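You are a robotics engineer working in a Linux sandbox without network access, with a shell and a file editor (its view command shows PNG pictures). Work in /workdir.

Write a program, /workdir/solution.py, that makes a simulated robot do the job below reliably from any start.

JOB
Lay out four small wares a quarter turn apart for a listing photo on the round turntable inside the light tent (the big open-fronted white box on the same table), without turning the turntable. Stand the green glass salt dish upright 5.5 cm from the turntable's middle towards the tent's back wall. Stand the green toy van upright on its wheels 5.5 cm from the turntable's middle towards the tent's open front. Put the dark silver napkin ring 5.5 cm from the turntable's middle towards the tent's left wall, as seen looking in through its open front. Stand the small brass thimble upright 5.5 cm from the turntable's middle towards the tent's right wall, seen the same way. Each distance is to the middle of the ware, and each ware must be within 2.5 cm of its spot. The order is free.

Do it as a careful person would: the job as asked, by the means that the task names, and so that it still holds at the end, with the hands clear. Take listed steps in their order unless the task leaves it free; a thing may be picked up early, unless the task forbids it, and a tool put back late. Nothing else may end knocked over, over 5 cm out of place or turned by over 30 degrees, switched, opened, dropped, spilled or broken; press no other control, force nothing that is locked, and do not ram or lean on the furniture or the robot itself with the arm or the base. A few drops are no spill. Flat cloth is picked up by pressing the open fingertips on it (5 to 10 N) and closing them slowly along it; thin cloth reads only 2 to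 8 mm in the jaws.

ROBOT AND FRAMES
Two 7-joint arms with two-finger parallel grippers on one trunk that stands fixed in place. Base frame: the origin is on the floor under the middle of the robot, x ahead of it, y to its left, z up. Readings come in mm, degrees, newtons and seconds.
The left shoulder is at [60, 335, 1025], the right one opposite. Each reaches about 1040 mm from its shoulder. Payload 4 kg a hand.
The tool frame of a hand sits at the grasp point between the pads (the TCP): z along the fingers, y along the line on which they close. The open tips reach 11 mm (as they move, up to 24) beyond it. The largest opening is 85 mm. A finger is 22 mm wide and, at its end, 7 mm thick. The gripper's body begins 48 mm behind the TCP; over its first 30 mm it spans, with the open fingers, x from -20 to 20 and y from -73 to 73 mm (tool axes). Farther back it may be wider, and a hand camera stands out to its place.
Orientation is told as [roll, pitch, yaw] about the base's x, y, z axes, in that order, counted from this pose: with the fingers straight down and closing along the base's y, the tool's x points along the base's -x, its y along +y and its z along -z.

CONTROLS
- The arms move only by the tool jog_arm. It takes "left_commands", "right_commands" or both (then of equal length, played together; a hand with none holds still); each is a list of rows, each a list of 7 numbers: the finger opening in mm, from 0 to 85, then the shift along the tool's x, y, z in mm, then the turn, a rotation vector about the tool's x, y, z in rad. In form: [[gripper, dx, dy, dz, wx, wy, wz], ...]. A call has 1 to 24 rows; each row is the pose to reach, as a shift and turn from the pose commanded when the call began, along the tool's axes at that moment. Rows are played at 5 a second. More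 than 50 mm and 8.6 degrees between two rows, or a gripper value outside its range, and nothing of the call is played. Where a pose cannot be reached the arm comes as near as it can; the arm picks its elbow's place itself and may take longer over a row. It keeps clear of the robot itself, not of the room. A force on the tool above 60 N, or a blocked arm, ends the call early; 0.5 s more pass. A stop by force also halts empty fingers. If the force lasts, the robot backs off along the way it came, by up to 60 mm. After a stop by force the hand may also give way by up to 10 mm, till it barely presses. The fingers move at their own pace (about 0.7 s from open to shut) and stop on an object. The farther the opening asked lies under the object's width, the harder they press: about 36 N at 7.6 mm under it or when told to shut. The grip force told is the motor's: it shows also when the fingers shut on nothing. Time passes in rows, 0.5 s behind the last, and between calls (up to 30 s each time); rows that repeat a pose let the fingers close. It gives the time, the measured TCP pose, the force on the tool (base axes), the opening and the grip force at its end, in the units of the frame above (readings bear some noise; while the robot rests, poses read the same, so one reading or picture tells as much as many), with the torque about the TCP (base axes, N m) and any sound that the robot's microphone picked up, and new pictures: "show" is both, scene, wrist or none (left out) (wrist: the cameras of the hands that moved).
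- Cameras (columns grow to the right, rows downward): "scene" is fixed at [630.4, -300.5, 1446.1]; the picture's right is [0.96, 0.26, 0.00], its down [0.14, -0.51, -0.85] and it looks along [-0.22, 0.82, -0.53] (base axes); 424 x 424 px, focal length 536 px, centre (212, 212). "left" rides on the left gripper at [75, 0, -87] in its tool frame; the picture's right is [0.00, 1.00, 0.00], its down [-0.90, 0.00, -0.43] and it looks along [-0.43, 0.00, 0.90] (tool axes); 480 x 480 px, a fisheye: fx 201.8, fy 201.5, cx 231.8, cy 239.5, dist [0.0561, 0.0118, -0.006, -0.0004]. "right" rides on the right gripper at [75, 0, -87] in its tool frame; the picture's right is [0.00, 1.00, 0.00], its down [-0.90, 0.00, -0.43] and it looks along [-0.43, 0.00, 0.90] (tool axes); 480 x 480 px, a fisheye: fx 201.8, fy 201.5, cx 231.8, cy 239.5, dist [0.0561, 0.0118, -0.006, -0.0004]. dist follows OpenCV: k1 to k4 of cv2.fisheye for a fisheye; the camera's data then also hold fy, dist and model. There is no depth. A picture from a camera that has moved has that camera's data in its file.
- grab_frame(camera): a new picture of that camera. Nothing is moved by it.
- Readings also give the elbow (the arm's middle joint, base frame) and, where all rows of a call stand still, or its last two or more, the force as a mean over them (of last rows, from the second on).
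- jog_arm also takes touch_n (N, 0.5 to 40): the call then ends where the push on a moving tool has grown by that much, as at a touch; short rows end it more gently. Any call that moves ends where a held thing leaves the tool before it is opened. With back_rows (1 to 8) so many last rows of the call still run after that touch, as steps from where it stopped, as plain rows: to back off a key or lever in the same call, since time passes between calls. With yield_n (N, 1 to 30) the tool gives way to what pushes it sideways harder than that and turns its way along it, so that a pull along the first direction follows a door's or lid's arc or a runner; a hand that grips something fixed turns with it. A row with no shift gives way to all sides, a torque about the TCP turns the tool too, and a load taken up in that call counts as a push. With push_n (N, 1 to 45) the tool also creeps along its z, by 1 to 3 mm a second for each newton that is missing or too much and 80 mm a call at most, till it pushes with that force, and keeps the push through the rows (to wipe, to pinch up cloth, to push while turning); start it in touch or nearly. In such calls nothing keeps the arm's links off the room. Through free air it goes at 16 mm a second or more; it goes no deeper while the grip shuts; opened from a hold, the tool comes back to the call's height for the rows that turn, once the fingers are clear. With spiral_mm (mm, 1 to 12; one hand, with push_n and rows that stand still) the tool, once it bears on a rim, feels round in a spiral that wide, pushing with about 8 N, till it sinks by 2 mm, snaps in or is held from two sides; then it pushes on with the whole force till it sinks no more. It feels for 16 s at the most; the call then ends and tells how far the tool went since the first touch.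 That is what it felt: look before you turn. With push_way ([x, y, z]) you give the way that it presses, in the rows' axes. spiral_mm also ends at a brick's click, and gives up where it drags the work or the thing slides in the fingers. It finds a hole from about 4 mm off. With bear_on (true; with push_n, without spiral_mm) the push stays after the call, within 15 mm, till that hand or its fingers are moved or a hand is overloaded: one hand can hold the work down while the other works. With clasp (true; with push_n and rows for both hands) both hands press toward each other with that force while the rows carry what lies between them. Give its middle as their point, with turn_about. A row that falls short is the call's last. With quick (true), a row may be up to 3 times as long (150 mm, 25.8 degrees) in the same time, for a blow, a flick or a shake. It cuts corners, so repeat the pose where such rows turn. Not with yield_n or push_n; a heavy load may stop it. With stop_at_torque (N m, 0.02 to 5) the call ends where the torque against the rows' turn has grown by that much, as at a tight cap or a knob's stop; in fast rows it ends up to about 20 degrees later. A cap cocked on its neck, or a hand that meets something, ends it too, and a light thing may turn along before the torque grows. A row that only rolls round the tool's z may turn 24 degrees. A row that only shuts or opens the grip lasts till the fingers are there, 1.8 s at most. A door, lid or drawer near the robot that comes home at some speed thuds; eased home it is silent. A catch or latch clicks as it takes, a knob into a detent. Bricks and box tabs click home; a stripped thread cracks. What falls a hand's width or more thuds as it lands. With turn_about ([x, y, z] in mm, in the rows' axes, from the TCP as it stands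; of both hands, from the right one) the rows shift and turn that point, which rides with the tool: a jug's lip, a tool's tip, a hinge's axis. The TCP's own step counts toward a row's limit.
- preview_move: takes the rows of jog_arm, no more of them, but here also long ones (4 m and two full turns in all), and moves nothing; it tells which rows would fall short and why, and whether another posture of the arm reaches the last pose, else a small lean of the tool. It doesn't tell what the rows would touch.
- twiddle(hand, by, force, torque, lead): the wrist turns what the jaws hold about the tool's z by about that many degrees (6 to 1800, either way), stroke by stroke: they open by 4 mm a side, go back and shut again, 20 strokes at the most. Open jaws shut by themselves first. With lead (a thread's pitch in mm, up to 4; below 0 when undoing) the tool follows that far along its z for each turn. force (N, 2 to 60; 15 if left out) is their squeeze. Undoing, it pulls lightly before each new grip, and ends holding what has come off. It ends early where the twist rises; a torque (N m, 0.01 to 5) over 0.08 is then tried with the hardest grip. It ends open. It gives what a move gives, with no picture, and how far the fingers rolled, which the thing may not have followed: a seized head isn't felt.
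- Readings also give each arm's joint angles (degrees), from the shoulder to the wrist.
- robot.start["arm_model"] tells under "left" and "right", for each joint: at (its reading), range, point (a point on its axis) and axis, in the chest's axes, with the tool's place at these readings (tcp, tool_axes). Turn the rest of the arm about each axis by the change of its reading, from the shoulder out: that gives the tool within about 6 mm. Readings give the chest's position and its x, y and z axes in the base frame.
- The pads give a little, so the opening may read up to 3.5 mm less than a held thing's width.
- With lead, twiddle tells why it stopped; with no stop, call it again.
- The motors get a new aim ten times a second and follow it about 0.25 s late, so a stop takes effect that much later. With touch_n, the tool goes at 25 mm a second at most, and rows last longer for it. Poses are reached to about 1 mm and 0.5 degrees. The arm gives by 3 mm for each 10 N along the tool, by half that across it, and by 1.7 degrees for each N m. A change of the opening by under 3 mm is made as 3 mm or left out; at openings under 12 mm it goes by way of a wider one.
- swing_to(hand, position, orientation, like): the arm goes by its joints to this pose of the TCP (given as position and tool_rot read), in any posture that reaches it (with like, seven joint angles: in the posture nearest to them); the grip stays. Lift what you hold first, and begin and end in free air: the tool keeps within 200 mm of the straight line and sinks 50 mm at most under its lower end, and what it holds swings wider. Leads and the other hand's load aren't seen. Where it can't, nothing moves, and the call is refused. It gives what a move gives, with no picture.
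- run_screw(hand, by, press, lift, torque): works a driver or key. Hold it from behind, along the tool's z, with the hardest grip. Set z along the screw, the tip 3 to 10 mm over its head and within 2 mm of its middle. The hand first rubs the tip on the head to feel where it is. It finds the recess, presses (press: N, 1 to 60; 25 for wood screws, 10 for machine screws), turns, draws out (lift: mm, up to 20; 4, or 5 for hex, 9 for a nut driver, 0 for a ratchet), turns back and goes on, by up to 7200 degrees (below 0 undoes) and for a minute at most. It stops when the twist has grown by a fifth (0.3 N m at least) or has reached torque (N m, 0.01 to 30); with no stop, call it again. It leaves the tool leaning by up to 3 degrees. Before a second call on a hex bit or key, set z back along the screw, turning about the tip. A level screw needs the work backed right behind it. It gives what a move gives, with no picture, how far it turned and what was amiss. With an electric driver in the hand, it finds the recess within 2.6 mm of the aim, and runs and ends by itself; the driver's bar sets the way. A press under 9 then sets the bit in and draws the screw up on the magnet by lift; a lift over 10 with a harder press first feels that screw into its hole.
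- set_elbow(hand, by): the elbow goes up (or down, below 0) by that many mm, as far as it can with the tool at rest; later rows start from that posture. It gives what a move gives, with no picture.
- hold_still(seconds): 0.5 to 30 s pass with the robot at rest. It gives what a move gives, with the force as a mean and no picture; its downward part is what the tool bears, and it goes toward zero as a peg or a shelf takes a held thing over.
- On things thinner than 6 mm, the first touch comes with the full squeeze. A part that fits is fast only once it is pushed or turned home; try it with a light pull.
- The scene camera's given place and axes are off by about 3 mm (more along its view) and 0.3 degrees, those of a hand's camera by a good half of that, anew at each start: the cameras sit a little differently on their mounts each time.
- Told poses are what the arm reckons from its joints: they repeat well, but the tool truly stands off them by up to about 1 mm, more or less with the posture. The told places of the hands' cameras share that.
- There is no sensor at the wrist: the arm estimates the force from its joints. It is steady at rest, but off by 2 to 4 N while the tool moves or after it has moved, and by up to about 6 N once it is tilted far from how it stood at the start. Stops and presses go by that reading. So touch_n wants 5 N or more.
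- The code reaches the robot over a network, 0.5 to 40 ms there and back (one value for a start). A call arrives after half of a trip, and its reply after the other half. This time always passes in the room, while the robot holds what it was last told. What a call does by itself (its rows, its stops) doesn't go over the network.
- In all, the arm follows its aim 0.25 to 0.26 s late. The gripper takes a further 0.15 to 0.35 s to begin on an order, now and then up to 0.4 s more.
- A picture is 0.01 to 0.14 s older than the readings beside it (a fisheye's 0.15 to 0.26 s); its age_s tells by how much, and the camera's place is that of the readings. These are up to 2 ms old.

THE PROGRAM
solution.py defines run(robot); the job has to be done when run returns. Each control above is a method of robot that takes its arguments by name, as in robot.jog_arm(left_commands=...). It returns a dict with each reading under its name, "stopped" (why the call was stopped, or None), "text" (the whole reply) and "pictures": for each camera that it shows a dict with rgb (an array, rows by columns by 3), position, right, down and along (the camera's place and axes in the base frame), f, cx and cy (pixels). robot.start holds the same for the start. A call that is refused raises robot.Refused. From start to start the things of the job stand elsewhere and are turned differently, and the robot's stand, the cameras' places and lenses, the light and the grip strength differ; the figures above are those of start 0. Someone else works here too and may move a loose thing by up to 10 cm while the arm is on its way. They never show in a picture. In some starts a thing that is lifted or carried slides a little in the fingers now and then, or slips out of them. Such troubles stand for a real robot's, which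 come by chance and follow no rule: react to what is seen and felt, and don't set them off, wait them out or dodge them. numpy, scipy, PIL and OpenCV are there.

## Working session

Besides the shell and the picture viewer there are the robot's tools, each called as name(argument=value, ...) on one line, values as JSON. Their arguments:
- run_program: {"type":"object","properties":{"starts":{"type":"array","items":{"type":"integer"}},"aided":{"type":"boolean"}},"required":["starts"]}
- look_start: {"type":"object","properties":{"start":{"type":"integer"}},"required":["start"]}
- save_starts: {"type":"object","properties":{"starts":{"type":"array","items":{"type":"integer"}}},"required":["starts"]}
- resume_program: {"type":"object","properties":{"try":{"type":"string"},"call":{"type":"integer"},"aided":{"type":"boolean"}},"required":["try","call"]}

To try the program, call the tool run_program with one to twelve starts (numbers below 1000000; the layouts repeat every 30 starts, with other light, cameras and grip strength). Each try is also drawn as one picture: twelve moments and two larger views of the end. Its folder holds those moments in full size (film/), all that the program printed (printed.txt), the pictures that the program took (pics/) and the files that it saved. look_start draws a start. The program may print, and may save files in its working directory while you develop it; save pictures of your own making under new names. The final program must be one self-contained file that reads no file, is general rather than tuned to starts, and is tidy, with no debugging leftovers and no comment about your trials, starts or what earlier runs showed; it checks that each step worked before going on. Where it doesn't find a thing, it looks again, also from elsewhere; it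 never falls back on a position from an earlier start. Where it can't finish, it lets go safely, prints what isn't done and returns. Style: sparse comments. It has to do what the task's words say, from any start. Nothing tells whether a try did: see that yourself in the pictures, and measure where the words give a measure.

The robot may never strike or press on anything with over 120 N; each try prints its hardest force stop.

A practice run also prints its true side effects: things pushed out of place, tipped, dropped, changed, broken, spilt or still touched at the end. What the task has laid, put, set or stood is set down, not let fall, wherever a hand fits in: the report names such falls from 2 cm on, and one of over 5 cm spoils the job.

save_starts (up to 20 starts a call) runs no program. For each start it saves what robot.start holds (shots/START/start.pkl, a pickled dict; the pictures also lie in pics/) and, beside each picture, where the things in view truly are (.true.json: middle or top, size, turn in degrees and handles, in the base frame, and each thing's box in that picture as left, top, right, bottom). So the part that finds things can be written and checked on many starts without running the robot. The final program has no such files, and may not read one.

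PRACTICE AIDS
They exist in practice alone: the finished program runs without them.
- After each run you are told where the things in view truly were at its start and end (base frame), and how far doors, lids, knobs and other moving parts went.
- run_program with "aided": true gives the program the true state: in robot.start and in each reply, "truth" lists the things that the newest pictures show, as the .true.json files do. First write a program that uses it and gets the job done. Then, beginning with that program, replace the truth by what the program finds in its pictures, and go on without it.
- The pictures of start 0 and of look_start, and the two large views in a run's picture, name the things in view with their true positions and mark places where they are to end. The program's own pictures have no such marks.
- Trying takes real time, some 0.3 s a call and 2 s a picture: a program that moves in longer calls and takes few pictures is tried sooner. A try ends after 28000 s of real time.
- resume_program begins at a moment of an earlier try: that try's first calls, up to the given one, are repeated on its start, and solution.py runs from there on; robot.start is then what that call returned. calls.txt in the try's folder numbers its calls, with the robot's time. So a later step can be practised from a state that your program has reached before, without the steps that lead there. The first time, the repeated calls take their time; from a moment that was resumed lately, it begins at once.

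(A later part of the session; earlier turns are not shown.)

```bash
cd /workdir/dev; cat p6_job.py
```

```text
class Job:
    def __init__(self, robot):
        self.robot = robot
        self.wares = make_wares()
        self.yellow_dish = Ware("yellow dish", (0, 0), DISH, (-9, 7), [], 0, 0, ())
        self.frame = Frame()
        self.arms = {side: Arm(robot, side, self.frame) for side in ("left", "right")}
        self.arm = self.planner = None
        self.holding = False

    def find_tent(self):
        """From the first pictures, or from higher up if they don't show it."""
        pictures = list(self.robot.start["pictures"].values())
        for _ in range(3):
            views = [View(picture, Frame(), 85) for picture in pictures]
            tent, agreement = fit_tent(views, guess_tent(views))
            note("tent", tent.round(1), agreement)
            if agreement > 0.2:
                return tent
            for arm in self.arms.values():
                arm.go(arm.pose() + (-40, 0, 50, 0, 0))
            pictures += [self.picture(camera) for camera in ("left", "right", "scene")]
        raise Stuck("the light tent was not found")

    def get_ready(self):
        tent = self.find_tent()
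        self.frame.place(*tent)
        self.arm, idle = (self.arms[side] for side in (("left", "right") if tent[1] > 0 else ("right", "left")))
        if idle.pose()[0] > -200:
            idle.go(idle.pose() + (*self.frame.vector((-42, -280 * np.sign(tent[1]), 0)), 0, 0))
        self.planner = Planner(self.arm, self.wares + [self.yellow_dish], idle)
        for pose in SEARCH_POSES[:3]:
            if self.visit(pose):
                picture = self.picture(self.arm.side)
                tent, agreement = fit_tent([View(picture, Frame(), 85)], tent)
                note("tent", tent.round(1), agreement)
                if agreement > 0.6:
                    self.frame.place(*tent)
                    return View(picture, self.frame, 85)
        raise Stuck("the light tent was not seen clearly")

    def picture(self, camera):
        self.robot.hold_still(seconds=0.5)
        return self.robot.grab_frame(camera=camera)["pictures"][camera]

    def look(self):
        return View(self.picture(self.arm.side), self.frame, min(self.arm.read("gripper_width"), 85))

    def travel(self, goal, opening=85):
        spheres = np.vstack([hand_spheres(opening), hand_spheres(self.arm.opening)])
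        way = self.planner.route(self.arm.joints(), self.arm.pose(), np.array(goal, float), spheres)
        if way is None:
            note("  no way to", goal)
            return False
        self.arm.opening = opening
        return self.arm.move(way[0])

    def withdraw(self):
        """Out in front of the tent, by any way that the hand fits through."""
        if not self.travel(HUB):
            spheres = hand_spheres(self.arm.opening)
            ways = self.planner.ways(self.arm.pose(), np.array(HUB, float), spheres)
            if not any(self.arm.move(way) for way in ways if self.planner.tall_gap(placed(spheres, way), spheres[:, 3]) > 0):
                raise Stuck("the arm can't get back in front of the tent")

    def go_home(self):
        self.withdraw()
        if abs(self.arm.joints() - ELBOW_UP).max() > 45:
            note("  SWING", self.arm.joints())
            self.arm.swing(np.array(HUB, float), ELBOW_UP)

    def visit(self, pose):
        if self.travel(pose):
            return True
        self.go_home()
        return self.travel(pose)

    def survey(self, view):
        for thing in self.planner.things:
            thing.settle(locate(thing, [view]))

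    def search(self, ware):
        for pose in itertools.islice(ware.search_poses, len(SEARCH_POSES)):
            if self.visit(pose) and ware.settle(locate(ware, [self.look()], any_posture=True)):
                ware.in_doubt = True
                return
        ware.turns_left -= 6

    def study(self, ware):
        """Looks from three sides to tell how the ware lies."""
        views, foot = [], np.array([*ware.middle[:2], level(ware.middle)])
        attitudes = [(90, 25), (90, 5), (45, 20), (135, 20), (270, 20)]
        offsets = [(-45, 0, 70), (-90, 100, 60), (-90, -100, 60), (-150, 0, 60), (-45, 50, 110), (-45, -50, 110)]
        for (heading, lean), offset in itertools.product(attitudes, offsets):
            pose = np.array([*(foot + turn(UP, heading) @ offset), heading, lean])
            if len(views) < 3 and np.isfinite(self.planner.reach_cost(pose)) and self.travel(pose):
                views.append(self.look())
        if not ware.settle(locate(ware, views, any_posture=True, near=ware.middle)):
            ware.in_doubt = ware.settle(locate(ware, views, any_posture=True))

    def stays_put(self, ware, slack):
        """Looks at an upright ware again and notes where it is now."""
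        middle, axes, view = ware.middle, ware.axes, self.look()
        if not ware.settle(locate(ware, [view], near=middle) or locate(ware, [view])):
            ware.middle, ware.axes, ware.in_doubt = middle, axes, True
            return False
        turned = 0 if ware.is_round else abs(wrap(bearing(axes[:, 0]) - bearing(ware.axes[:, 0]), 180))
        note("  shift", (ware.middle - middle).round(1), round(turned, 1))
        return np.linalg.norm(ware.middle - middle) < slack and turned < 2 * slack

    def approach(self, ware, transfer):
        """Comes down over the ware in stages; gives the transfer as it then stands, or None."""
        if not self.travel(raised(transfer.take, HOVER), transfer.opening):
            ware.failed_grips.append(transfer.take[3:])
            return None
        if not is_upright(ware.axes):
            return transfer
        if not (self.stays_put(ware, 8) and self.arm.go(raised(transfer.take, 30)) and self.stays_put(ware, 3)):
            return None
        newer = self.planner.plan(ware, [transfer.middle[:2]])
        if newer is None or np.linalg.norm(wrap(newer.take[3:] - transfer.take[3:])) > 12:
            ware.failed_grips.append(transfer.take[3:])
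            return None
        return newer

    def holds(self, transfer):
        return -8 < self.arm.read("gripper_width") - transfer.width < 5 and self.arm.read("grip_force") > 5

    def take(self, ware, transfer):
        arm = self.arm
        arm.opening = transfer.opening
        arm.go(raised(transfer.take, 28))
        arm.go(transfer.take, pace=5, touch_n=8)
        if np.linalg.norm(arm.pose()[:3] - transfer.take[:3]) < 3:
            pose = is_upright(ware.axes) and locate(ware, [self.look()])
            note("  at grip", pose and (pose[0] - ware.middle).round(1))
            if not pose or np.linalg.norm(pose[0][:2] - ware.middle[:2]) < 6:
                ware.laid = False
                arm.set_fingers(transfer.width - 12)
                note("  grip", arm.read("gripper_width"), arm.read("grip_force"), arm.joints())
                self.holding = self.holds(transfer)
        if not self.holding:
            note("  NO GRIP", arm.reply["stopped"])
            ware.failed_grips.append(transfer.take[3:])
            self.release(transfer.opening)
        return self.holding

    def lower(self, pose, slack):
        """Down till the load touches; a touch high up is tried again, as it may be a false one."""
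        arm = self.arm
        for _ in range(2):
            if arm.go(pose, pace=2, touch_n=6):
                return
            note("  touch", (arm.pose() - pose).round(1), arm.read("contact_force"), arm.reply["stopped"])
            if arm.pose()[2] < pose[2] + slack:
                return

    def release(self, opening):
        self.arm.set_fingers(opening)
        self.holding = False
        self.arm.go(raised(self.arm.pose(), HOVER), pace=20)

    def let_go(self):
        """Sets down what the hand holds right where it is."""
        pose = self.arm.pose()
        self.lower(raised(pose, TABLE + 15 - pose[2]), np.inf)
        self.release(self.arm.opening + 26)

    def bring(self, ware, transfer):
        note(ware.name, ware.middle.round(), transfer.opening, transfer.take.round(), transfer.put.round())
        arm, transfer = self.arm, self.approach(ware, transfer)
        if transfer is None:
            return
        ware.in_doubt = True
        if not self.take(ware, transfer):
            return
        way = self.planner.carry(arm.joints(), ware, transfer)
        if way is None:
            note("  NO CARRY")
            ware.failed_grips.append(transfer.take[3:])
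            self.release(transfer.opening)
            return
        upright = is_upright(ware.axes)
        arrived = arm.move(way[0])
        if arrived and self.holds(transfer):
            self.lower(raised(transfer.put, 1 if upright else -5), 12)
        if not self.holds(transfer):
            note("  SLIP", arm.pose().round(), arm.read("gripper_width"), arm.reply["stopped"])
            self.after_slip(ware, transfer)
        elif not arrived:
            note("  NOT ARRIVED", arm.reply["text"])
            self.let_go()
            ware.middle = arm.pose()[:3]
        else:
            self.release(transfer.width + 14)
            ware.settle((transfer.middle, transfer.axes))
            ware.laid, ware.in_doubt, ware.failed_grips = True, not upright, []
            if upright:
                self.stays_put(ware, 8)

    def after_slip(self, ware, transfer):
        """Gets clear, lets the ware come to rest, and looks for it and for what it may have hit."""
        below = self.arm.pose()[:3] + 15 * tool_axes(*self.arm.pose()[3:])[:, 2]
        ware.middle, ware.axes = np.array([*below[:2], level(below) + 12]), np.eye(3)
        self.release(transfer.width + 14)
        self.robot.hold_still(seconds=2)
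        ware.settle(locate(ware, [self.look()], any_posture=True) or (ware.middle, ware.axes))
        for thing in self.wares:
            if thing.middle is not None and np.linalg.norm(thing.middle[:2] - below[:2]) < 60:
                thing.in_doubt = True
        ware.in_doubt = True

    def advance(self, pending):
        """One step of the work; a ware that can't be moved now, or is in the way, goes to the end of the queue."""
        if self.arm.is_twisted():
            self.go_home()
        for ware in pending:
            if ware.middle is None or ware.in_doubt:
                ware.turns_left -= 0.5
                note("search" if ware.middle is None else "study", ware.name)
                return self.search(ware) if ware.middle is None else self.study(ware)
        ware = pending[0]
        ware.turns_left -= 1
        transfer = self.planner.next_move(ware)
        if transfer is None:
            note("HOME", ware.name)
            self.go_home()
            transfer = self.planner.next_move(ware)
        if transfer is None:
            ware.turns_left -= 3
            ware, transfer = self.planner.make_room(ware, self.wares) or (ware, None)
            note("aside", ware.name, transfer is not None)
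            self.wares.append(self.wares.pop(self.wares.index(ware)))
        if transfer is None:
            ware.in_doubt = True
        else:
            self.bring(ware, transfer)

    def check(self):
        views = [self.look() for pose in CHECK_POSES if self.visit(pose)]
        for ware in self.wares:
            if ware.is_done():
                pose = locate(ware, views, any_posture=True, near=ware.middle)
                ware.in_doubt = not (pose and ware.settle(pose) and ware.is_done())

    def pending(self):
        return [ware for ware in self.wares if not ware.is_done() and ware.turns_left > 0]

    def do(self):
        self.survey(self.get_ready())
        while self.pending():
            self.advance(self.pending())
            if not self.pending():
                self.check()

    def finish(self):
        if self.holding:
            self.let_go()
        if self.planner is not None:
            self.withdraw()


def run(robot):
    job = Job(robot)
    for part in (job.do, job.finish):
        try:
            part()
        except (Stuck, robot.Refused) as trouble:
            print(f"Stopped: {trouble}")
    left = [ware.name for ware in job.wares if not ware.is_done()]
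    print(f"Not done: {', '.join(left)}" if left else "All four wares are on their spots.")
```

```bash
cd /workdir/dev; cat p2_tent.py p3_ware.py
```

```text
class View:
    """A picture with its camera's place in a frame; `opening` hides the camera's own hand."""

    def __init__(self, picture, frame, opening=None):
        self.lens = picture
        self.rgb = np.asarray(picture["rgb"], np.float32)
        self.eye = frame.point(picture["position"])
        self.axes = frame.vector([picture["right"], picture["down"], picture["along"]])
        self.focal = np.array([picture["f"], picture.get("fy") or picture["f"]])
        self.middle = np.array([picture["cx"], picture["cy"]])
        self.fisheye = picture.get("model") == "fisheye"
        self.light = np.log(cv2.GaussianBlur(self.rgb.mean(2), (0, 0), 0.7) + 12)
        self.usable = np.ones(self.light.shape, bool)
        if self.fisheye:
            self.usable = ~self.blind(opening)

    def blind(self, opening):
        rows, columns = (np.indices(self.light.shape) - self.middle[::-1, None, None]) / self.focal[0]
        mask = ((np.hypot(rows, columns) > 1.18) | (rows > 0.58)).astype(np.uint8)
        for part in hand_outline(opening):
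            hull = cv2.convexHull(self.pixels((part - HAND_EYE) @ HAND_EYE_AXES.T).astype(np.int32))
            cv2.fillConvexPoly(mask, hull, 1)
        return cv2.dilate(mask, np.ones((5, 5), np.uint8)) > 0

    def bend(self, angle):
        square = angle ** 2
        return angle * (1 + square * np.polyval(np.asarray(self.lens["dist"])[::-1], square))

    def pixels(self, local):
        if not self.fisheye:
            return self.middle + self.focal * local[..., :2] / np.maximum(local[..., 2:], 1.0)
        off_axis = np.hypot(local[..., :1], local[..., 1:2]) + 1e-9
        angle = np.minimum(np.arctan2(off_axis, local[..., 2:]), 1.6)
        return self.middle + self.focal * local[..., :2] * self.bend(angle) / off_axis

    def project(self, points):
        return self.pixels((points - self.eye) @ self.axes.T)

    def rays(self, pixels):
        flat = (pixels - self.middle) / self.focal
        radius = np.linalg.norm(flat, axis=-1, keepdims=True) + 1e-9
        angles = np.linspace(0, 1.5, 300)
        angle = np.interp(radius, self.bend(angles), angles) if self.fisheye else np.arctan(radius)
        return np.concatenate([flat / radius * np.sin(angle), np.cos(angle)], -1) @ self.axes

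    def on_level(self, pixels, height):
        rays = self.rays(np.asarray(pixels, float))
        return self.eye + rays * (height - self.eye[2]) / np.minimum(rays[..., 2:], -1e-3)

    def sample(self, image, pixels):
        """The image at these pixels, and nan where the picture shows nothing of use."""
        at = [pixels[..., 1], pixels[..., 0]]
        seen = ndimage.map_coordinates(self.usable, at, order=0, cval=0)
        return np.where(seen, ndimage.map_coordinates(image, at, order=1), np.nan)


def guess_tent(views):
    """The black sill, between two light strips and with a blue switch at its right end."""
    cell = 6.0
    plane = grid(np.arange(0, 1100, cell), np.arange(-1100, 1100, cell), SILL)
    local = grid(np.arange(-40, 41) * cell, np.arange(-40, 41) * cell, 0)
    maps = []
    for view in views:
        pixels = view.project(plane)
        light = view.sample(view.light, pixels)
        blue = view.sample(np.log((view.rgb[..., 2] + 12) / (view.rgb[..., 0] + 12)), pixels)
        middle = np.log(np.percentile(view.rgb.mean(2)[view.usable], 85) + 12) - 0.85
        maps.append(np.nan_to_num([np.clip((light - middle) / 0.3, -1, 1), np.clip(blue / 0.6 - 0.3, 0, 1)]))
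    light, blue = np.sum(maps, 0).astype(np.float32)
    best = (-np.inf, None)
    for yaw in range(0, 360, 3):
        x, y, _ = np.moveaxis(local @ turn(UP, yaw), -1, 0)

        def mean(image, where):
            return cv2.filter2D(image, -1, (where / where.sum()).astype(np.float32), borderType=cv2.BORDER_CONSTANT)

        along = abs(x) < 200
        sill = mean(light, (abs(x) < 215) & (abs(y) < 22) & (abs(abs(x) - 180) > 18))
        behind, before = mean(light, along & (abs(y - 50) < 16)), mean(light, along & (abs(y + 80) < 16))
        switch = mean(blue, (abs(x - 180) < 12) & (abs(y - 2) < 14))
        score = np.minimum(behind, before) + behind / 2 - 1.5 * sill + 1.5 * switch
        row, column = np.unravel_index(score.argmax(), score.shape)
        if score[row, column] > best[0]:
            best = score[row, column], (*(plane[row, column] + turn(UP, yaw) @ (0, 160, 0))[:2], yaw)
    return np.array(best[1])


def sill_edges(eye):
    """Points on the sill's outline as seen from `eye`, and the way from dark to light at each."""
    across = np.linspace(-200, 200, 41)
    front = TABLE if eye[1] < -190 else SILL
    points = [(x, -131, SILL) for x in across] + [(x, -189.5, front) for x in across]
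    ways = [(0, 1, 0)] * 41 + [(0, -1, 0)] * 41
    for s in (-1, 1):
        points += [(s * 219, y, TABLE if s * eye[0] > 220 else SILL) for y in np.linspace(-184, -146, 10)]
        ways += [(s, 0, 0)] * 10
    return np.array(points, float), np.array(ways, float)


def fit_tent(views, tent):
    """Fits (x, y, yaw) to the sill's edges; also gives the share of the outline that agrees."""
    for reach in (24.0, 10.0, 5.0, 5.0):
        frame = Frame(*tent)
        offsets = np.linspace(-reach, reach, 41)
        slopes, shifts, weights = [], [], []
        for view in views:
            eye = frame.point(view.eye)
            points, ways = sill_edges(eye)
            lines = (points[:, None] + ways[:, None] * offsets[:, None]) @ frame.axes.T + frame.origin
            profile = np.exp(view.sample(view.light, view.project(lines)))
            seen = np.isfinite(profile).all(1)
            profile, points, ways = profile[seen], points[seen], ways[seen]
            rise = profile[:, 4:] - profile[:, :-4]
            clear = profile[:, -8:].mean(1) > 1.35 * profile[:, :8].mean(1)
            slopes.append(np.c_[ways[:, :2], np.cross(points, ways)[:, 2] * np.pi / 180])
            shifts.append(offsets[2:-2][rise.argmax(1)])
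            weights.append(clear * view.focal[0] / np.linalg.norm(points - eye, axis=1) / (1 if view.fisheye else 3))
        slopes, shifts, weights = np.vstack(slopes), np.concatenate(shifts), np.concatenate(weights)
        if (weights > 0).sum() < 20:
            return tent, 0.0
        change = optimize.least_squares(lambda c: np.r_[weights * (slopes @ c - shifts), 0.01 * c], np.zeros(3),
                                        loss="cauchy", f_scale=reach / 12).x
        tent = np.array([*(frame.origin + frame.axes[:, :2] @ change[:2])[:2], tent[2] + change[2]])
    return tent, float(np.mean((weights > 0) & (abs(slopes @ change - shifts) < 3)))


class Ware:
    """A ware's shape about its own middle, how it is gripped, its spot, and where it was last seen."""

    def __init__(self, name, spot, hull, hues, tips, grip, depth, leans, skin=None):
        self.name, self.spot, self.hull, self.hues = name, np.array(spot, float), hull, hues
        self.grip, self.depth, self.leans = grip, depth, leans
        self.is_round = skin is None
        self.skin = hull if skin is None else skin
        self.postures = [np.eye(3)] + [turn(axis, angle) for axis, angle in tips]
        self.half = abs(hull).max(0)
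        self.middle, self.axes = None, np.eye(3)
        self.in_doubt, self.laid = False, False
        self.failed_grips, self.turns_left = [], 16
        self.search_poses = itertools.cycle(SEARCH_POSES)

    def settle(self, pose):
        """Notes the pose that the ware was seen in, or that it wasn't seen."""
        self.middle, self.axes = pose or (None, np.eye(3))
        self.in_doubt = False
        return pose is not None

    @contextmanager
    def supposed(self, middle, axes):
        known = self.middle, self.axes
        self.middle, self.axes = middle, axes
        yield
        self.middle, self.axes = known

    def corners(self):
        return self.hull @ self.axes.T + self.middle

    def height(self, axes):
        """Of the middle over the surface that the ware lies on."""
        return -(axes[..., 2, :] @ self.hull.T).min(-1)

    def gap(self, points):
        local = (points - self.middle) @ self.axes
        if not self.is_round:
            return outside(abs(local) - self.half)
        return outside(np.stack([np.hypot(local[..., 0], local[..., 1]), abs(local[..., 2])], -1) - self.half[1:])

    def is_done(self):
        return (self.laid and not self.in_doubt and self.middle is not None and is_upright(self.axes)
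                and np.linalg.norm(self.middle[:2] - self.spot) < 12)


def is_upright(axes):
    return axes[2, 2] > np.cos(np.radians(8))


DISH = np.vstack([circle(30, 13), circle(15.5, -14)])


def make_wares():
    """From the back of the turntable to its front, so that the hand never reaches over a placed ware."""
    x, y = (1, 0, 0), (0, 1, 0)
    ring = np.vstack([circle(21, 12.5), circle(21, -12.5)])
    thimble = np.vstack([circle(10.5, -12), circle(8.6, 6), circle(3.5, 11.5)])
    van = box((-46, -23, 0, 23, 46), (-18.5, 18.5), (-17, 17))
    paint = np.vstack([box((-43.5, 44.5), (-15.3, 15.3), (-8, 0)), box((-41, 23), (-15.3, 15.3), (16,))])
    return [
        Ware("green glass salt dish", (0, 55), DISH, (-37, -11), [(y, 68), (y, 180)], 12.5, 15, (30, 35, 40, -30)),
        Ware("silver napkin ring", (-55, 0), ring, None, [(y, 90)], 4, 9, (20, 15, 25, 30, -25)),
        Ware("brass thimble", (55, 0), thimble, (8, 31), [(y, 96), (y, 180)], 3, 8, (20, 15, 25, 30, -25)),
        Ware("toy van", (0, -55), van, (-80, -38), [(x, 90), (x, -90), (x, 180), (y, 90), (y, -90)], 4, 13,
             (15, 20, 10, 5, 30, -20), skin=paint),
    ]
```

```bash
cd /workdir/dev; cat p4_see.py; cat logger.py devtail.py; cat odd.py show.sh f.sh summ.py; ls /workdir /workdir/tries 2>/dev/null | tail -30
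```

```text
class Patch:
    """A coloured patch in a picture, as its reach in all directions round the ray through its middle."""

    WAYS = circle(1, 0)[:, :2]
    SPREAD = np.zeros((1, 3))
    ENOUGH, BEYOND_DOUBT = 0.5, 1.0

    def __init__(self, view, ware, mask, hidden):
        edge = np.argwhere(mask & ~ndimage.binary_erosion(mask))
        rays = view.rays(edge[:, ::-1])
        self.ware, self.eye, self.ray = ware, view.eye, unit(rays.mean(0))
        right = unit(np.cross(view.axes[1], self.ray))
        self.axes = np.array([right, np.cross(self.ray, right), self.ray])
        reach = self.reaches(rays)
        self.reach = reach.max(0) + 0.6 / view.focal[0]
        self.whole = ~hidden[tuple(edge[reach.argmax(0)].T)]

    def reaches(self, rays):
        local = rays @ self.axes.T
        return local[..., :2] / np.maximum(local[..., 2:], 0.1) @ self.WAYS.T

    def match(self, middles, axes):
        rays = self.ware.skin @ axes.transpose(0, 2, 1) + (middles - self.eye)[:, None]
        errors = (self.reaches(rays).max(1) - self.reach) * 200
        errors = np.where(self.whole, errors, np.minimum(errors, 0))
        return 1 - np.log1p(errors ** 2 / 2).sum(1) / self.whole.sum() / 2.5


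class Blot:
    """A dark place in a picture, where the edges of a grey tube are looked for."""

    SPREAD = grid(np.arange(-20, 21, 2.5), np.arange(-20, 21, 2.5), 0).reshape(-1, 3)
    ENOUGH, BEYOND_DOUBT = 0.4, 0.52

    def __init__(self, view, ware, point, slopes):
        self.view, self.ware, self.slopes = view, ware, slopes
        self.eye, self.ray = view.eye, unit(point - view.eye)

    def match(self, middles, axes):
        radius, half = self.ware.half[1:]
        eye = np.einsum("ni,nij->nj", self.eye - middles, axes)
        out, end = circle(1, 0, 28), np.sign(eye[:, None, 2:]) * UP * half
        graze = np.arccos(radius / np.maximum(np.hypot(eye[:, :1], eye[:, 1:2]), radius))
        angles = np.arctan2(eye[:, 1:2], eye[:, :1]) + graze * np.repeat((-1, 1), 4)
        flanks = np.dstack([radius * np.cos(angles), radius * np.sin(angles), 0 * angles + np.tile((-9, -3, 3, 9), 2)])
        outline = radius * out + np.where((eye @ out.T > radius)[..., None], -end, end)
        points = np.hstack([outline, flanks, (radius - 4) * out + end])
        inside = np.hstack([0 * outline, 0 * flanks, 0 * out + end])
        along = np.vstack([np.cross(UP, out) * 4.7, np.tile(UP * 6.2, (8, 1)), np.cross(UP, out) * 3.8])
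        at, ahead, behind = (self.view.project(p @ axes.transpose(0, 2, 1) + middles[:, None]) @ (1, 1j)
                             for p in (points, points + along / 10, inside))
        normal = 1j * (ahead - at) * np.sign(((at - behind) * np.conj(1j * (ahead - at))).real)
        slope = cv2.remap(self.slopes, np.float32(at.real), np.float32(at.imag), cv2.INTER_LINEAR) @ (1, 1j)
        rise = slope * np.conj(normal) / (abs(slope) + 0.035)
        agree = np.maximum(rise.real, -0.3 * rise.real) - abs(rise.imag)
        # any straight edge would pass for one end of a ring that lies on its side
        one_sided = abs((agree * normal / (abs(normal) + 1e-9)).sum(1)) * (1 - abs(axes[:, 2, 2]))
        return 1.3 * (agree.sum(1) - 0.4 * one_sided) / abs(normal).sum(1)


def colours(view):
    smooth = cv2.GaussianBlur(view.rgb, (0, 0), 0.9)
    white = np.median(smooth[view.usable & (view.light > np.percentile(view.light[view.usable], 70))], 0)
    red, green, blue = np.moveaxis(np.log(smooth * white.mean() / white + 8), 2, 0)
    return np.degrees(np.arctan2(red - green, green - blue)), np.hypot(red - green, green - blue), red - blue


def on_table(points, margin=0):
    return (points[..., :2] > LOW_BOXES[0, 0, :2] + margin).all(-1) & (points[..., :2] < (520, 180)).all(-1)


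def patches(view, ware):
    hue, chroma, _ = colours(view)
    known, least_whole = view.usable, 0.62
    if ware.hues[0] > 0:  # brass is too like the wooden floor, so only its part against the table counts
        ground = view.on_level(np.dstack(np.indices(hue.shape)[::-1]), TABLE)
        known, least_whole = known & (ground[..., :2] > LOW_BOXES[0, 0, :2] + 4).all(-1), 0.4
    mask = ndimage.binary_opening(known & (chroma > 0.22) & (hue > ware.hues[0]) & (hue < ware.hues[1]))
    labels, _ = ndimage.label(mask)
    areas = np.bincount(labels[mask], minlength=1)
    hidden = ndimage.binary_dilation(~known, iterations=3)
    found = []
    for label in [label for label in np.argsort(-areas)[:4] if areas[label] > 25]:
        part = labels == label
        if not ware.is_round:
            part = np.isin(labels, labels[ndimage.binary_dilation(part, iterations=14) & mask])
        found.append(Patch(view, ware, part, hidden))
    return [patch for patch in found if patch.whole.mean() > least_whole]


def blots(view, ware, on_sill):
    _, chroma, warmth = colours(view)
    image = view.light - cv2.GaussianBlur(warmth, (0, 0), 1.0)
    image = image - 0.7 * cv2.GaussianBlur(image, (0, 0), 2.5)
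    slopes = np.dstack([cv2.Sobel(image, -1, 1, 0), cv2.Sobel(image, -1, 0, 1)]) / 8 * view.usable[..., None]
    plane = grid(np.arange(-290, 540, 3.0), np.arange(-460, 200, 3.0), SILL)
    pixels = view.project(plane)
    ground, light = view.on_level(pixels, TABLE), view.sample(view.light, pixels)
    plain = np.isfinite(light) & on_table(ground, 4) & (view.sample(chroma, pixels) < 0.25)
    for points in (plane, ground):
        plain &= (abs(points[..., 0]) > 224) | (abs(points[..., 1] + 160) > 34)
    light, plain = np.where(plain, light, 0), plain.astype(float)
    around = cv2.GaussianBlur(light, (0, 0), 12) / (cv2.GaussianBlur(plain, (0, 0), 12) + 1e-6)
    dark = cv2.GaussianBlur((around - light) * plain, (0, 0), 4)
    peaks = (dark == ndimage.maximum_filter(dark, 9)) & (dark > 0.03)
    points = list(plane[peaks][np.argsort(-dark[peaks])[:6]])
    points += [np.array([x, -160, SILL + 12]) for x in range(-160, 161, 40) if on_sill]
    return [Blot(view, ware, point, slopes) for point in points]


def off_ray(clue, point):
    return np.linalg.norm(np.cross(point - clue.eye, clue.ray))


def guesses(clue, posture):
    """For each surface that the clue's ray may meet, the pose on it that matches best."""
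    ware = clue.ware
    any_turn = ware.is_round and abs(posture[2, 2]) > 0.99
    turns = np.array([turn(UP, angle) @ posture for angle in range(0, 360, 360 if any_turn else 20)])
    for floor in (TABLE, SILL, DECK):
        middle = clue.eye + clue.ray * (floor + ware.height(posture) - clue.eye[2]) / min(clue.ray[2], -0.01)
        if on_table(middle, -15) and floor in level(middle + circle(ware.half.max(), 0, 8)):
            middles, spins = np.repeat(middle + clue.SPREAD, len(turns), 0), np.tile(turns, (len(clue.SPREAD), 1, 1))
            matches = clue.match(middles, spins)
            yield matches.max(), middles[matches.argmax()], spins[matches.argmax()]
            if not any_turn:
                yield matches.max(), middles[matches.argmax()], turn(UP, 180) @ spins[matches.argmax()]


def climb(clues, middle, axes, turns):
    """Slides a pose on its surface, and turns it about the named axes, till it matches the clues best."""
    ware = clues[0].ware
    floor = middle[2] - ware.height(axes)
    freedoms = np.eye(6)[[0, 1] + [3 + "xyz".index(name) for name in turns]]
    moves = np.array(list(itertools.product((0, -1, 1), repeat=len(freedoms)))) @ freedoms
    for stride in (4, 2, 1, 0.5):
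        for _ in range(8):
            middles = middle + moves[:, :3] * stride
            spins = Rotation.from_rotvec(moves[:, 3:] * stride / ware.half.max()).as_matrix() @ axes
            middles[:, 2] = floor + ware.height(spins)
            matches = np.mean([clue.match(middles, spins) for clue in clues], 0)
            best = np.argmax(matches - 1e-3 * abs(moves).sum(1))
            middle, axes = middles[best], spins[best]
            if best == 0:
                break
    return matches[best], middle, axes


def fits(ware, seen, posture, leaning):
    """(match, middle, axes) of the poses like `posture` that the clues in each of the views suggest."""
    starts = [guess for clues in seen[:2] for clue in clues for guess in guesses(clue, posture)]
    for _, middle, axes in sorted(starts, key=lambda guess: -guess[0])[:6]:
        clues = [min(clues, key=lambda clue: off_ray(clue, middle)) for clues in seen]
        clues = [clue for clue in clues if off_ray(clue, middle) < 45]
        if not clues or leaning and np.ptp(level(middle + circle(ware.half.max() + 8, 0))) == 0:
            continue
        turns = "xyz" if leaning else "" if ware.is_round and abs(posture[2, 2]) > 0.99 else "z"
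        match, middle, axes = climb(clues, middle, axes, turns)
        outer, inner = (furniture_gap(size * ware.hull @ axes.T + middle).min() for size in (1, 0.7))
        if -7 < outer < 3 and inner > -3:
            yield match - 0.04 * leaning - 0.04 * (axes[2, 2] < -0.5) - 0.1 * (len(seen) - len(clues)), middle, axes


def locate(ware, views, any_posture=False, near=None):
    """The ware's middle and axes as these views show them, or None."""
    seen = [patches(view, ware) if ware.hues else blots(view, ware, any_posture or near is not None) for view in views]
    seen = [[clue for clue in clues if near is None or off_ray(clue, near) < 50] for clues in seen]
    seen = [clues for clues in seen if clues]
    if not seen:
        return None
    found = [(match + 0.02, *pose) for match, *pose in fits(ware, seen, ware.postures[0], False)]
    if any_posture and max([0] + [fit[0] for fit in found]) < seen[0][0].BEYOND_DOUBT:
        found += [fit for posture in ware.postures[1:] for fit in fits(ware, seen, posture, False)]
        if len(seen) > 1:
            slanted = ware.postures + [turn((0, 1, 0), angle) for angle in (30, -30)]
            found += [fit for posture in slanted for fit in fits(ware, seen, posture, True)]
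    match, *pose = max(found, key=lambda fit: fit[0], default=(0,))
    note("   locate", ware.name, len(seen), [(round(float(m), 2), p.round().tolist(), round(bearing((a[2, 2], np.hypot(*a[2, :2]))))) for m, p, a in sorted(found, key=lambda f: -f[0])[:6:2]])
    return pose if match > seen[0][0].ENOUGH - 0.03 * (len(seen) - 1) else None

import pickle as _pickle
class Logged:
    def __init__(self, robot):
        self._r = robot; self.start = robot.start; self.Refused = robot.Refused; self.log = [("start", {}, robot.start)]
    def __getattr__(self, name):
        f = getattr(self._r, name)
        def call(**k):
            r = f(**k)
            self.log.append((name, k, r))
            return r
        return call
    def save(self):
        import copy
        out = []
        for n, k, r in self.log:
            r = dict(r)
            if r.get("pictures"):
                r["pictures"] = {c: {**p, "rgb": cv2.imencode(".png", p["rgb"])[1]} for c, p in r["pictures"].items()}
            out.append((n, k, r))
        _pickle.dump(out, open("log.pkl", "wb"))


_run = run
def note(*a):
    print(f"{_L[0].n():3d}" if _L else "", *a, file=open("notes.txt", "a"))
_L = []
Logged.n = lambda self: len(self.log) - 1
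def run(robot):
    robot = Logged(robot); _L[:] = [robot]
    try:
        _run(robot)
    finally:
        robot.save()
import sys,glob,re,numpy as np
for d in sorted(glob.glob(f'/workdir/runs/{sys.argv[1]}*')):
    out=[]
    for l in open(d+'/notes.txt'):
        m=re.match(r' *(\d+) T study (.{4}) (\[.*?\]) (\d+) est (.*)',l)
        if m:
            p,t,e=eval(m[3]),int(m[4]),eval(m[5])
            if m[2]=='ring': t=min(t,180-t)
            bad=e is None or np.linalg.norm(np.subtract(p,e[0]))>6.5 or abs(t-e[1])>10
            if bad or t>5: out.append(f"{m[1]}:{m[2].strip()}{p}{t}".replace(' ','')+(f'!!{e}' if bad else ''))
        elif re.match(r' *\d+ +(NO |NOT|HOME|search|aside|T )',l) or 'SLIP' in l and 'stopped' in l: out.append(':'.join(l.split()[:3]))
    print(d[-12:],' '.join(out))
for d in /workdir/runs/$1*; do echo == $(basename $d); grep -E "^ *[0-9]+ +(T |RESULT|SLIP|NO |NOT|HOME|SWING|search|.*aside)" $d/notes.txt | sed 's/green glass salt //; s/silver napkin //; s/brass //; s/toy //; s/stopped in row.*//; s/\.0//g; s/, /,/g; s/\. / /g; s/\[ */[/g' | tr -s ' ' | cut -c1-90; done
awk -v a=$2 -v b=$3 '$1>=a && $1<=b' /workdir/runs/$1*/notes.txt | grep -v "no way\|shift\|at grip" | tr -s ' ' | sed 's/\.0\b//g; s/, /,/g; s/\. / /g; s/\[ /[/g; s/green glass salt //; s/silver napkin //; s/brass //; s/toy //' | cut -c1-${4:-110}
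from common import *
from PIL import Image, ImageDraw
names=set()
for i in range(30):
    s,T=load(i)
    names|=set(T)
    tt=T['photo turntable top']; c=np.array(tt['top']); a=np.radians(tt['yaw'])
    u=np.array([np.cos(a),np.sin(a)]); v=np.array([-np.sin(a),np.cos(a)])
    o=f"{i:2d} tt {c} {tt['yaw']} {tt['size'][0]} {T.get('light tent',{}).get('size')}"
    for n in ['brass thimble','glass salt dish','silver napkin ring','toy van']:
        t=T[n]; p=np.array(t['centre'][:2])-c[:2]
        o+=f" {n.split()[-1][:4]}({p@u:.0f},{p@v:.0f})"+(''.join(t['in']) if len(t['in'])<3 else '')
    print(o,T['toy van']['yaw'],T['toy van']['size'][0],T['brass thimble']['size'][0])
print(names)
for cam in ['scene','left']:
  for k in range(2):
    W=Image.new('RGB',(400*5,400*3))
    for j in range(15):
        i=k*15+j
        im=Image.open(f'/workdir/shots/{i}/pics/000_{cam}.png').resize((400,400))
        ImageDraw.Draw(im).text((5,5),str(i),fill='red',font_size=24)
        W.paste(im,(400*(j%5),400*(j//5)))
    W.save(f'/workdir/dev/m_{cam}{k}.png')
/workdir:
dev
pics
runs
shots
solution.py
start0
```

```bash
cd /workdir/dev; sh f.sh 018_start57 40 215 130; ls /workdir/runs | tail -8; cat t_log.py; cat x_drop.py
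```

```text
 42 locate dish 1 [(0.65,[12,-264,814],0)]
 45 locate dish 1 [(0.5,[11,-264,814],0)]
 45 locate dish 1 [(0.5,[11,-264,814],0)]
 45 study dish
 54 locate dish 3 [(0.55,[11,-262,814],0),(0.43,[15,-257,823],68),(0.32,[3,-268,823],68)]
 54 T study dish [13,-262,827] 143 est ([11,-262,814],0)
 54 dish [11 -262 814.] 84.00000000000001 [11 -264 830 75 30.] [0 53 882 90 30.]
 57 locate dish 1 [(0.65,[12,-264,814],0)]
 60 locate dish 1 [(0.47,[14,-265,814],0)]
 60 locate dish 1 [(0.47,[14,-265,814],0)]
 60 study dish
 69 locate dish 3 [(0.56,[12,-262,814],0),(0.34,[18,-264,823],68),(0.32,[18,-269,823],68)]
 69 T study dish [13,-262,827] 143 est ([12,-262,814],0)
 69 dish [12 -262 814.] 84.00000000000001 [11 -264 830 75 30.] [0 53 882 90 30.]
 72 locate dish 1 [(0.64,[12,-264,814],0)]
 75 locate dish 1 [(0.5,[14,-265,814],0)]
 79 locate dish 1 [(0.33,[10,-264,814],0)]
 80 grip 59.3 28.1 [-1.5 31.3 22.2 128.3 96.3 8.4 -136.1]
 81 TIP dish [0 -216 884 90 30.]
 81 SLIP [-1 -203 884 90 30.] 72 None
 86 locate dish 1 [(0.84,[-25,-221,823],68),(0.54,[-35,-229,813],180)]
 86 study dish
 95 locate dish 3 [(0.8,[-26,-222,823],68),(0.77,[-26,-222,822],66),(0.77,[-26,-221,822],66)]
 95 T study dish [-25,-227,822] 66 est ([-26,-222,823],68)
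 95 dish [-26 -222 823.] 66.07856407372726 [-27 -225 835 -253 20.] [-121 -303 835 -253 20.]
 99 grip 30 0.1 [-49.7 36 -30.5 112.6 51.7 22.3 -46.7]
 99 NO GRIP None
101 study dish
110 locate dish 3 [(0.8,[-29,-223,823],68),(0.76,[-30,-223,822],67),(0.76,[-29,-223,822],66)]
110 T study dish [-29,-228,822] 66 est ([-29,-223,823],68)
110 dish [-29 -223 823.] 66.07856407372726 [-31 -225 835 -74 -5.] [-122 -301 835 -74 -5.]
115 grip 30 0.1 [-66.2 70.1 -84.7 95 74.8 80.5 123.7]
115 NO GRIP None
119 SWING [-138.4 12.1 -118.5 118.9 20.7 54.5 -35 ]
120 study dish
129 locate dish 3 [(0.82,[-35,-225,823],68),(0.8,[-35,-224,822],65),(0.8,[-35,-224,822],65)]
129 T study dish [-34,-230,822] 66 est ([-35,-225,823],68)
129 dish [-35 -225 823.] 66.07856407372725 [-38 -223 835 -72 20.] [-123 -298 835 -72 20.]
134 grip 30 0.1 [-4.6 62.1 53.9 65 -39.3 91.9 -153.5]
134 NO GRIP None
136 study dish
145 locate dish 3 [(0.83,[-41,-228,823],68),(0.79,[-41,-228,822],66),(0.79,[-41,-228,822],66)]
145 T study dish [-41,-233,822] 66 est ([-41,-228,823],68)
145 dish [-41 -228 823.] 70.98407123244039 [-54 -233 832 -317 20.] [-132 -305 832 -317 20.]
148 NO GRIP stopped in row 6 (right hand): the force on the tool changed by as much as was asked; the commanded pose now lies on t
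150 study dish
159 locate dish 3 [(0.82,[-41,-228,823],68),(0.8,[-42,-227,822],65),(0.8,[-42,-228,822],66)]
159 T study dish [-41,-233,822] 66 est ([-41,-228,823],68)
159 dish [-41 -228 823.] 66.07856407372725 [-43 -231 835 -252 20.] [-121 -303 835 -252 20.]
163 grip 30 0 [-30.2 32.1 -6.2 112.9 14.5 16 -14.8]
163 NO GRIP None
165 study dish
174 locate dish 3 [(0.85,[-46,-229,823],68),(0.45,[-53,-230,816],9),(0.42,[-54,-232,814],0)]
174 T study dish [-45,-234,822] 66 est ([-46,-229,823],68)
174 dish [-46 -229 823.] 70.99999999999996 [-66 -236 838 18 40.] [-122 -306 839 250 -28.]
177 NO GRIP stopped in row 6 (right hand): the force on the tool changed by as much as was asked; the commanded pose now lies on t
179 study dish
188 locate dish 3 [(0.82,[-46,-229,823],68),(0.41,[-52,-230,817],11),(0.36,[-54,-232,814],0)]
188 T study dish [-45,-234,822] 66 est ([-46,-229,823],68)
188 dish [-46 -229 823.] 71.00000000000001 [-66 -236 838 -162 -40.] [-120 -306 839 90 28.]
191 NO GRIP stopped in row 6 (right hand): the force on the tool changed by as much as was asked; the commanded pose now lies on t
193 study dish
202 locate dish 3 [(0.8,[-46,-230,823],68),(0.4,[-49,-231,820],28),(0.35,[-54,-233,814],0)]
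202 T study dish [-45,-234,822] 66 est ([-46,-230,823],68)
202 dish [-46 -230 823.] 71.00000000000001 [-65 -236 838 18 40.] [-122 -306 839 250 -28.]
206 grip 54.7 16.5 [16.6 54.7 35.5 81.9 11.1 62.9 -113.6]
207 NOT ARRIVED t: 281.9
208 touch [0.1 -0.1 32.9 -0.1 -0.1] [-0.7 0.4 3.3] stopped in row 8 (right hand): the held thing left the tool; the commanded pose
210 study dish
016_start54
017_start54
018_start33
018_start36
018_start39
018_start47
018_start57
018_start62
import sys
for f in ['p0_geo','p1_arm']: exec(open(f+'.py').read())
from common import *
class R: pass
run=sys.argv[1]; lo,hi=int(sys.argv[2]),int(sys.argv[3])
L=loadlog(run); tt=load(int(run.split('start')[-1])%30)[1]['photo turntable top']; side='left' if tt['top'][1]>0 else 'right'
F=Frame(*tt['top'][:2],tt['yaw']); r=R(); r.start=L[0][2]; a=Arm(r,side,F); ims=[];labs=[]
for i,(n,k,rep) in list(enumerate(L))[lo:hi+1]:
    o=f'{i} {n}'
    if side+'_position' in rep and n!='hold_still':
        a.reply=rep; a.aim=a.measured()
        o+=f" n={len(k.get(side+'_commands',[]))} t={rep['t']} {a.pose().round(1).tolist()} w={rep[side+'_gripper_width']} g={rep[side+'_grip_force']} F={F.vector(rep[side+'_contact_force']).round(1).tolist()} {(rep['stopped'] or '')[:70]} {[x for x in rep['text'].splitlines() if 'ound' in x or 'thud' in x]}"
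    for p in (rep.get('pictures') or {}).values(): ims.append(p['rgb']); labs.append(i)
    if n=='grab_frame' and len(sys.argv)>4:
        for t in rep.get('truth') or []:
            if sys.argv[4] in t['name'] and 'centre' in t: o+=f" {F.point(t['centre']).round().tolist()} yaw {t['yaw']-tt['yaw']} tilt {t.get('tilt')}"
    if n!='hold_still': print(o)
if ims: montage(ims[:12],4,labels=labs)

def truth_note(self, ware, tag):
    for n, k, r in self.robot.log[::-1][:12]:
        for t in r.get("truth") or []:
            p = self.frame.point(t.get("centre", (0, 0, 0)))
            if t["name"] in ware.name and "tilt" in t and not (p[0] > 340 and p[1] > -200):
                est = None if ware.middle is None else (ware.middle.round().astype(int).tolist(), round(np.degrees(np.arccos(ware.axes[2, 2].clip(-1, 1)))))
                return note("T", tag, ware.name[-4:], p.round().astype(int).tolist(), t["tilt"], "est", est)
    note("T", tag, ware.name[-4:], "no truth", ware.middle)
_study = Job.study
def study(self, ware):
    _study(self, ware); truth_note(self, ware, "study")
Job.study = study
_bring, _carry, _move = Job.bring, Planner.carry, Arm.move
H = dict(job=None, rng=None, count={}, ware=None, armed=False)
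def bring(self, ware, transfer):
    if H["rng"] is None:
        H["rng"] = np.random.default_rng(int(abs(sum(self.robot.start["left_position"]) * 10)) + SEED)
    H["job"], H["ware"] = self, ware
    H["armed"] = is_upright(ware.axes) and transfer.middle[2] > 850 and H["count"].get(ware.name, 0) < DROPS[ware.name[-3:]]
    _bring(self, ware, transfer)
    H["armed"] = False
Job.bring = bring
def move(self, poses, **o):
    job = H["job"]
    if H["armed"] and job.holding and not o and len(poses) > 3 and np.linalg.norm(poses[-1, :2] - poses[0, :2]) > 40:
        H["armed"] = False
        fine = [i for i in range(1, len(poses) - 1) if -235 < poses[i, 1] < -60]
        if fine:
            ware = H["ware"]
            H["count"][ware.name] = H["count"].get(ware.name, 0) + 1; ware.turns_left = 16
            k = fine[0] + int(H["rng"].random() ** 1.5 * len(fine))
            cut, first = max(k - 2, 0), max(k - 12, 0)
            if first and not _move(self, poses[:first]): return False
            part = poses[first:k + 2].copy()
            part[:, :2] += H["rng"].uniform(-1, 1) * np.array([0, 8.0]) * (np.arange(len(part)) > 0)[:, None]
            rows = self.rows(part)
            self.opening = min(self.opening + 24, 85)
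            for r in rows[cut - first:]: r[0] = self.opening
            self.reply = self.robot.jog_arm(**{f"{self.side}_commands": rows}, show="none")
            self.aim = self.measured()
            note("TIP", ware.name[-4:], poses[k].round())
            return False
    return _move(self, poses, **o)
Arm.move = move
SEED, DROPS = 1, dict(ish=3, ing=3, ble=3, van=3)
```

```bash
cd /workdir/dev; OMP_NUM_THREADS=1 python t_log.py 018_start57 165 178 dish | cut -c1-200; cat common.py
```

```text
165 jog_arm n=4 t=221.2 [-44.3, -225.6, 899.2, 107.8, 19.6] w=65.9 g=0.1 F=[0.0, 0.4, 0.4]  []
166 jog_arm n=3 t=222.5 [-43.2, -267.8, 880.2, 89.8, 24.6] w=85.1 g=0.1 F=[-1.7, -0.8, -0.3]  []
168 grab_frame [-47.0, -228.0, 822.0] yaw 112.0 tilt 66
169 jog_arm n=3 t=224.6 [-144.0, -311.6, 866.3, 89.8, 24.6] w=85.1 g=0.1 F=[-0.8, 0.0, 0.7]  []
171 grab_frame [-47.0, -228.0, 822.0] yaw 112.0 tilt 66
172 jog_arm n=6 t=227.5 [56.6, -313.3, 861.6, 89.9, 24.6] w=85.1 g=0.0 F=[-0.7, -0.6, 1.7]  []
174 grab_frame [-47.0, -228.0, 822.0] yaw 112.0 tilt 66
175 jog_arm n=15 t=233.4 [-68.0, -230.2, 902.5, 17.8, 39.7] w=71.2 g=0.1 F=[-1.7, 0.1, 1.1]  []
176 jog_arm n=1 t=234.1 [-67.6, -230.1, 866.2, 17.9, 39.9] w=71.2 g=0.0 F=[-2.2, 2.3, 1.1]  []
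177 jog_arm n=6 t=236.1 [-67.9, -231.1, 842.5, 17.8, 40.0] w=71.2 g=0.1 F=[-1.6, -2.2, 3.6] stopped in row 6 (right hand): the force on the tool changed by as muc []
178 jog_arm n=3 t=237.2 [-67.5, -230.9, 842.5, 17.9, 39.7] w=71.2 g=0.2 F=[-2.6, -3.0, 1.2]  []
import pickle, json, glob, numpy as np, os
def load(i):
    s=pickle.load(open(f'/workdir/shots/{i}/start.pkl','rb'))
    T={}
    for c in ['scene','left','right']:
        for t in json.load(open(f'/workdir/shots/{i}/pics/000_{c}.true.json'))['things']:
            T.setdefault(t['name'],t).setdefault('in',[]).append(c[0])
    return s,T
import cv2
def project(cam,P):
    P=np.asarray(P,float)-cam['position']
    x=P@np.asarray(cam['right']); y=P@np.asarray(cam['down']); z=P@np.asarray(cam['along'])
    if cam.get('model')=='fisheye':
        r=np.hypot(x,y)+1e-9; th=np.arctan2(r,z); k=cam['dist']; t2=th*th
        d=th*(1+t2*(k[0]+t2*(k[1]+t2*(k[2]+t2*k[3]))))
        return np.stack([cam['cx']+cam['f']*d*x/r,cam['cy']+cam['fy']*d*y/r],-1)
    return np.stack([cam['cx']+cam['f']*x/z,cam['cy']+cam['f']*y/z],-1)
def tentframe(T):
    tt=T['photo turntable top']; c=np.array(tt['top']); a=np.radians(tt['yaw'])
    R=np.array([[np.cos(a),np.sin(a),0],[-np.sin(a),np.cos(a),0],[0,0,1]])
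    c=np.array([c[0],c[1],0])
    return lambda p: np.asarray(p,float)@R+c
def overlay(cam,lines,S=3,col=(255,0,0)):
    im=cv2.resize(cam['rgb'],None,fx=S,fy=S,interpolation=cv2.INTER_CUBIC)
    for L in lines:
        L=np.asarray(L,float)
        pts=np.concatenate([np.linspace(a,b,20) for a,b in zip(L[:-1],L[1:])])
        q=(project(cam,pts)+.5)*S-.5
        cv2.polylines(im,[np.round(q*16).astype(np.int32)],False,col,1,cv2.LINE_AA,4)
    return im
def loadlog(run):
    d=glob.glob(f'/workdir/runs/{run}*')[0]
    L=pickle.load(open(d+'/log.pkl','rb'))
    for n,k,r in L:
        for p in (r.get('pictures') or {}).values():
            p['rgb']=cv2.imdecode(p['rgb'],1)
    return L
def things(r):
    t=r.get('truth') or []
    if isinstance(t,dict): t=t['things']
    return {x['name']:x for x in t}
def montage(ims,cols,name='/workdir/dev/m.png',labels=None):
    from PIL import Image, ImageDraw
    h=max(i.shape[0] for i in ims); w=max(i.shape[1] for i in ims)
    W=Image.new('RGB',(w*cols,h*((len(ims)+cols-1)//cols)))
    for j,im in enumerate(ims):
        im=Image.fromarray(im)
        if labels: ImageDraw.Draw(im).text((3,3),str(labels[j]),fill='red',font_size=16)
        W.paste(im,(w*(j%cols),h*(j//cols)))
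    W.save(name)
def things_of(r,F):
    out={}
    for x in r.get('truth') or []:
        if x['name']=='glass salt dish' and (F.point(x['centre'])[0]>340 and F.point(x['centre'])[1]>-200): continue
        out.setdefault(x['name'],x)
    return out
def frames(run):
    L=loadlog(run); tt=things(L[0][2])['photo turntable top']
    side='left' if tt['top'][1]>0 else 'right'
    return L,(tt['top'][0],tt['top'][1],tt['yaw']),side
```

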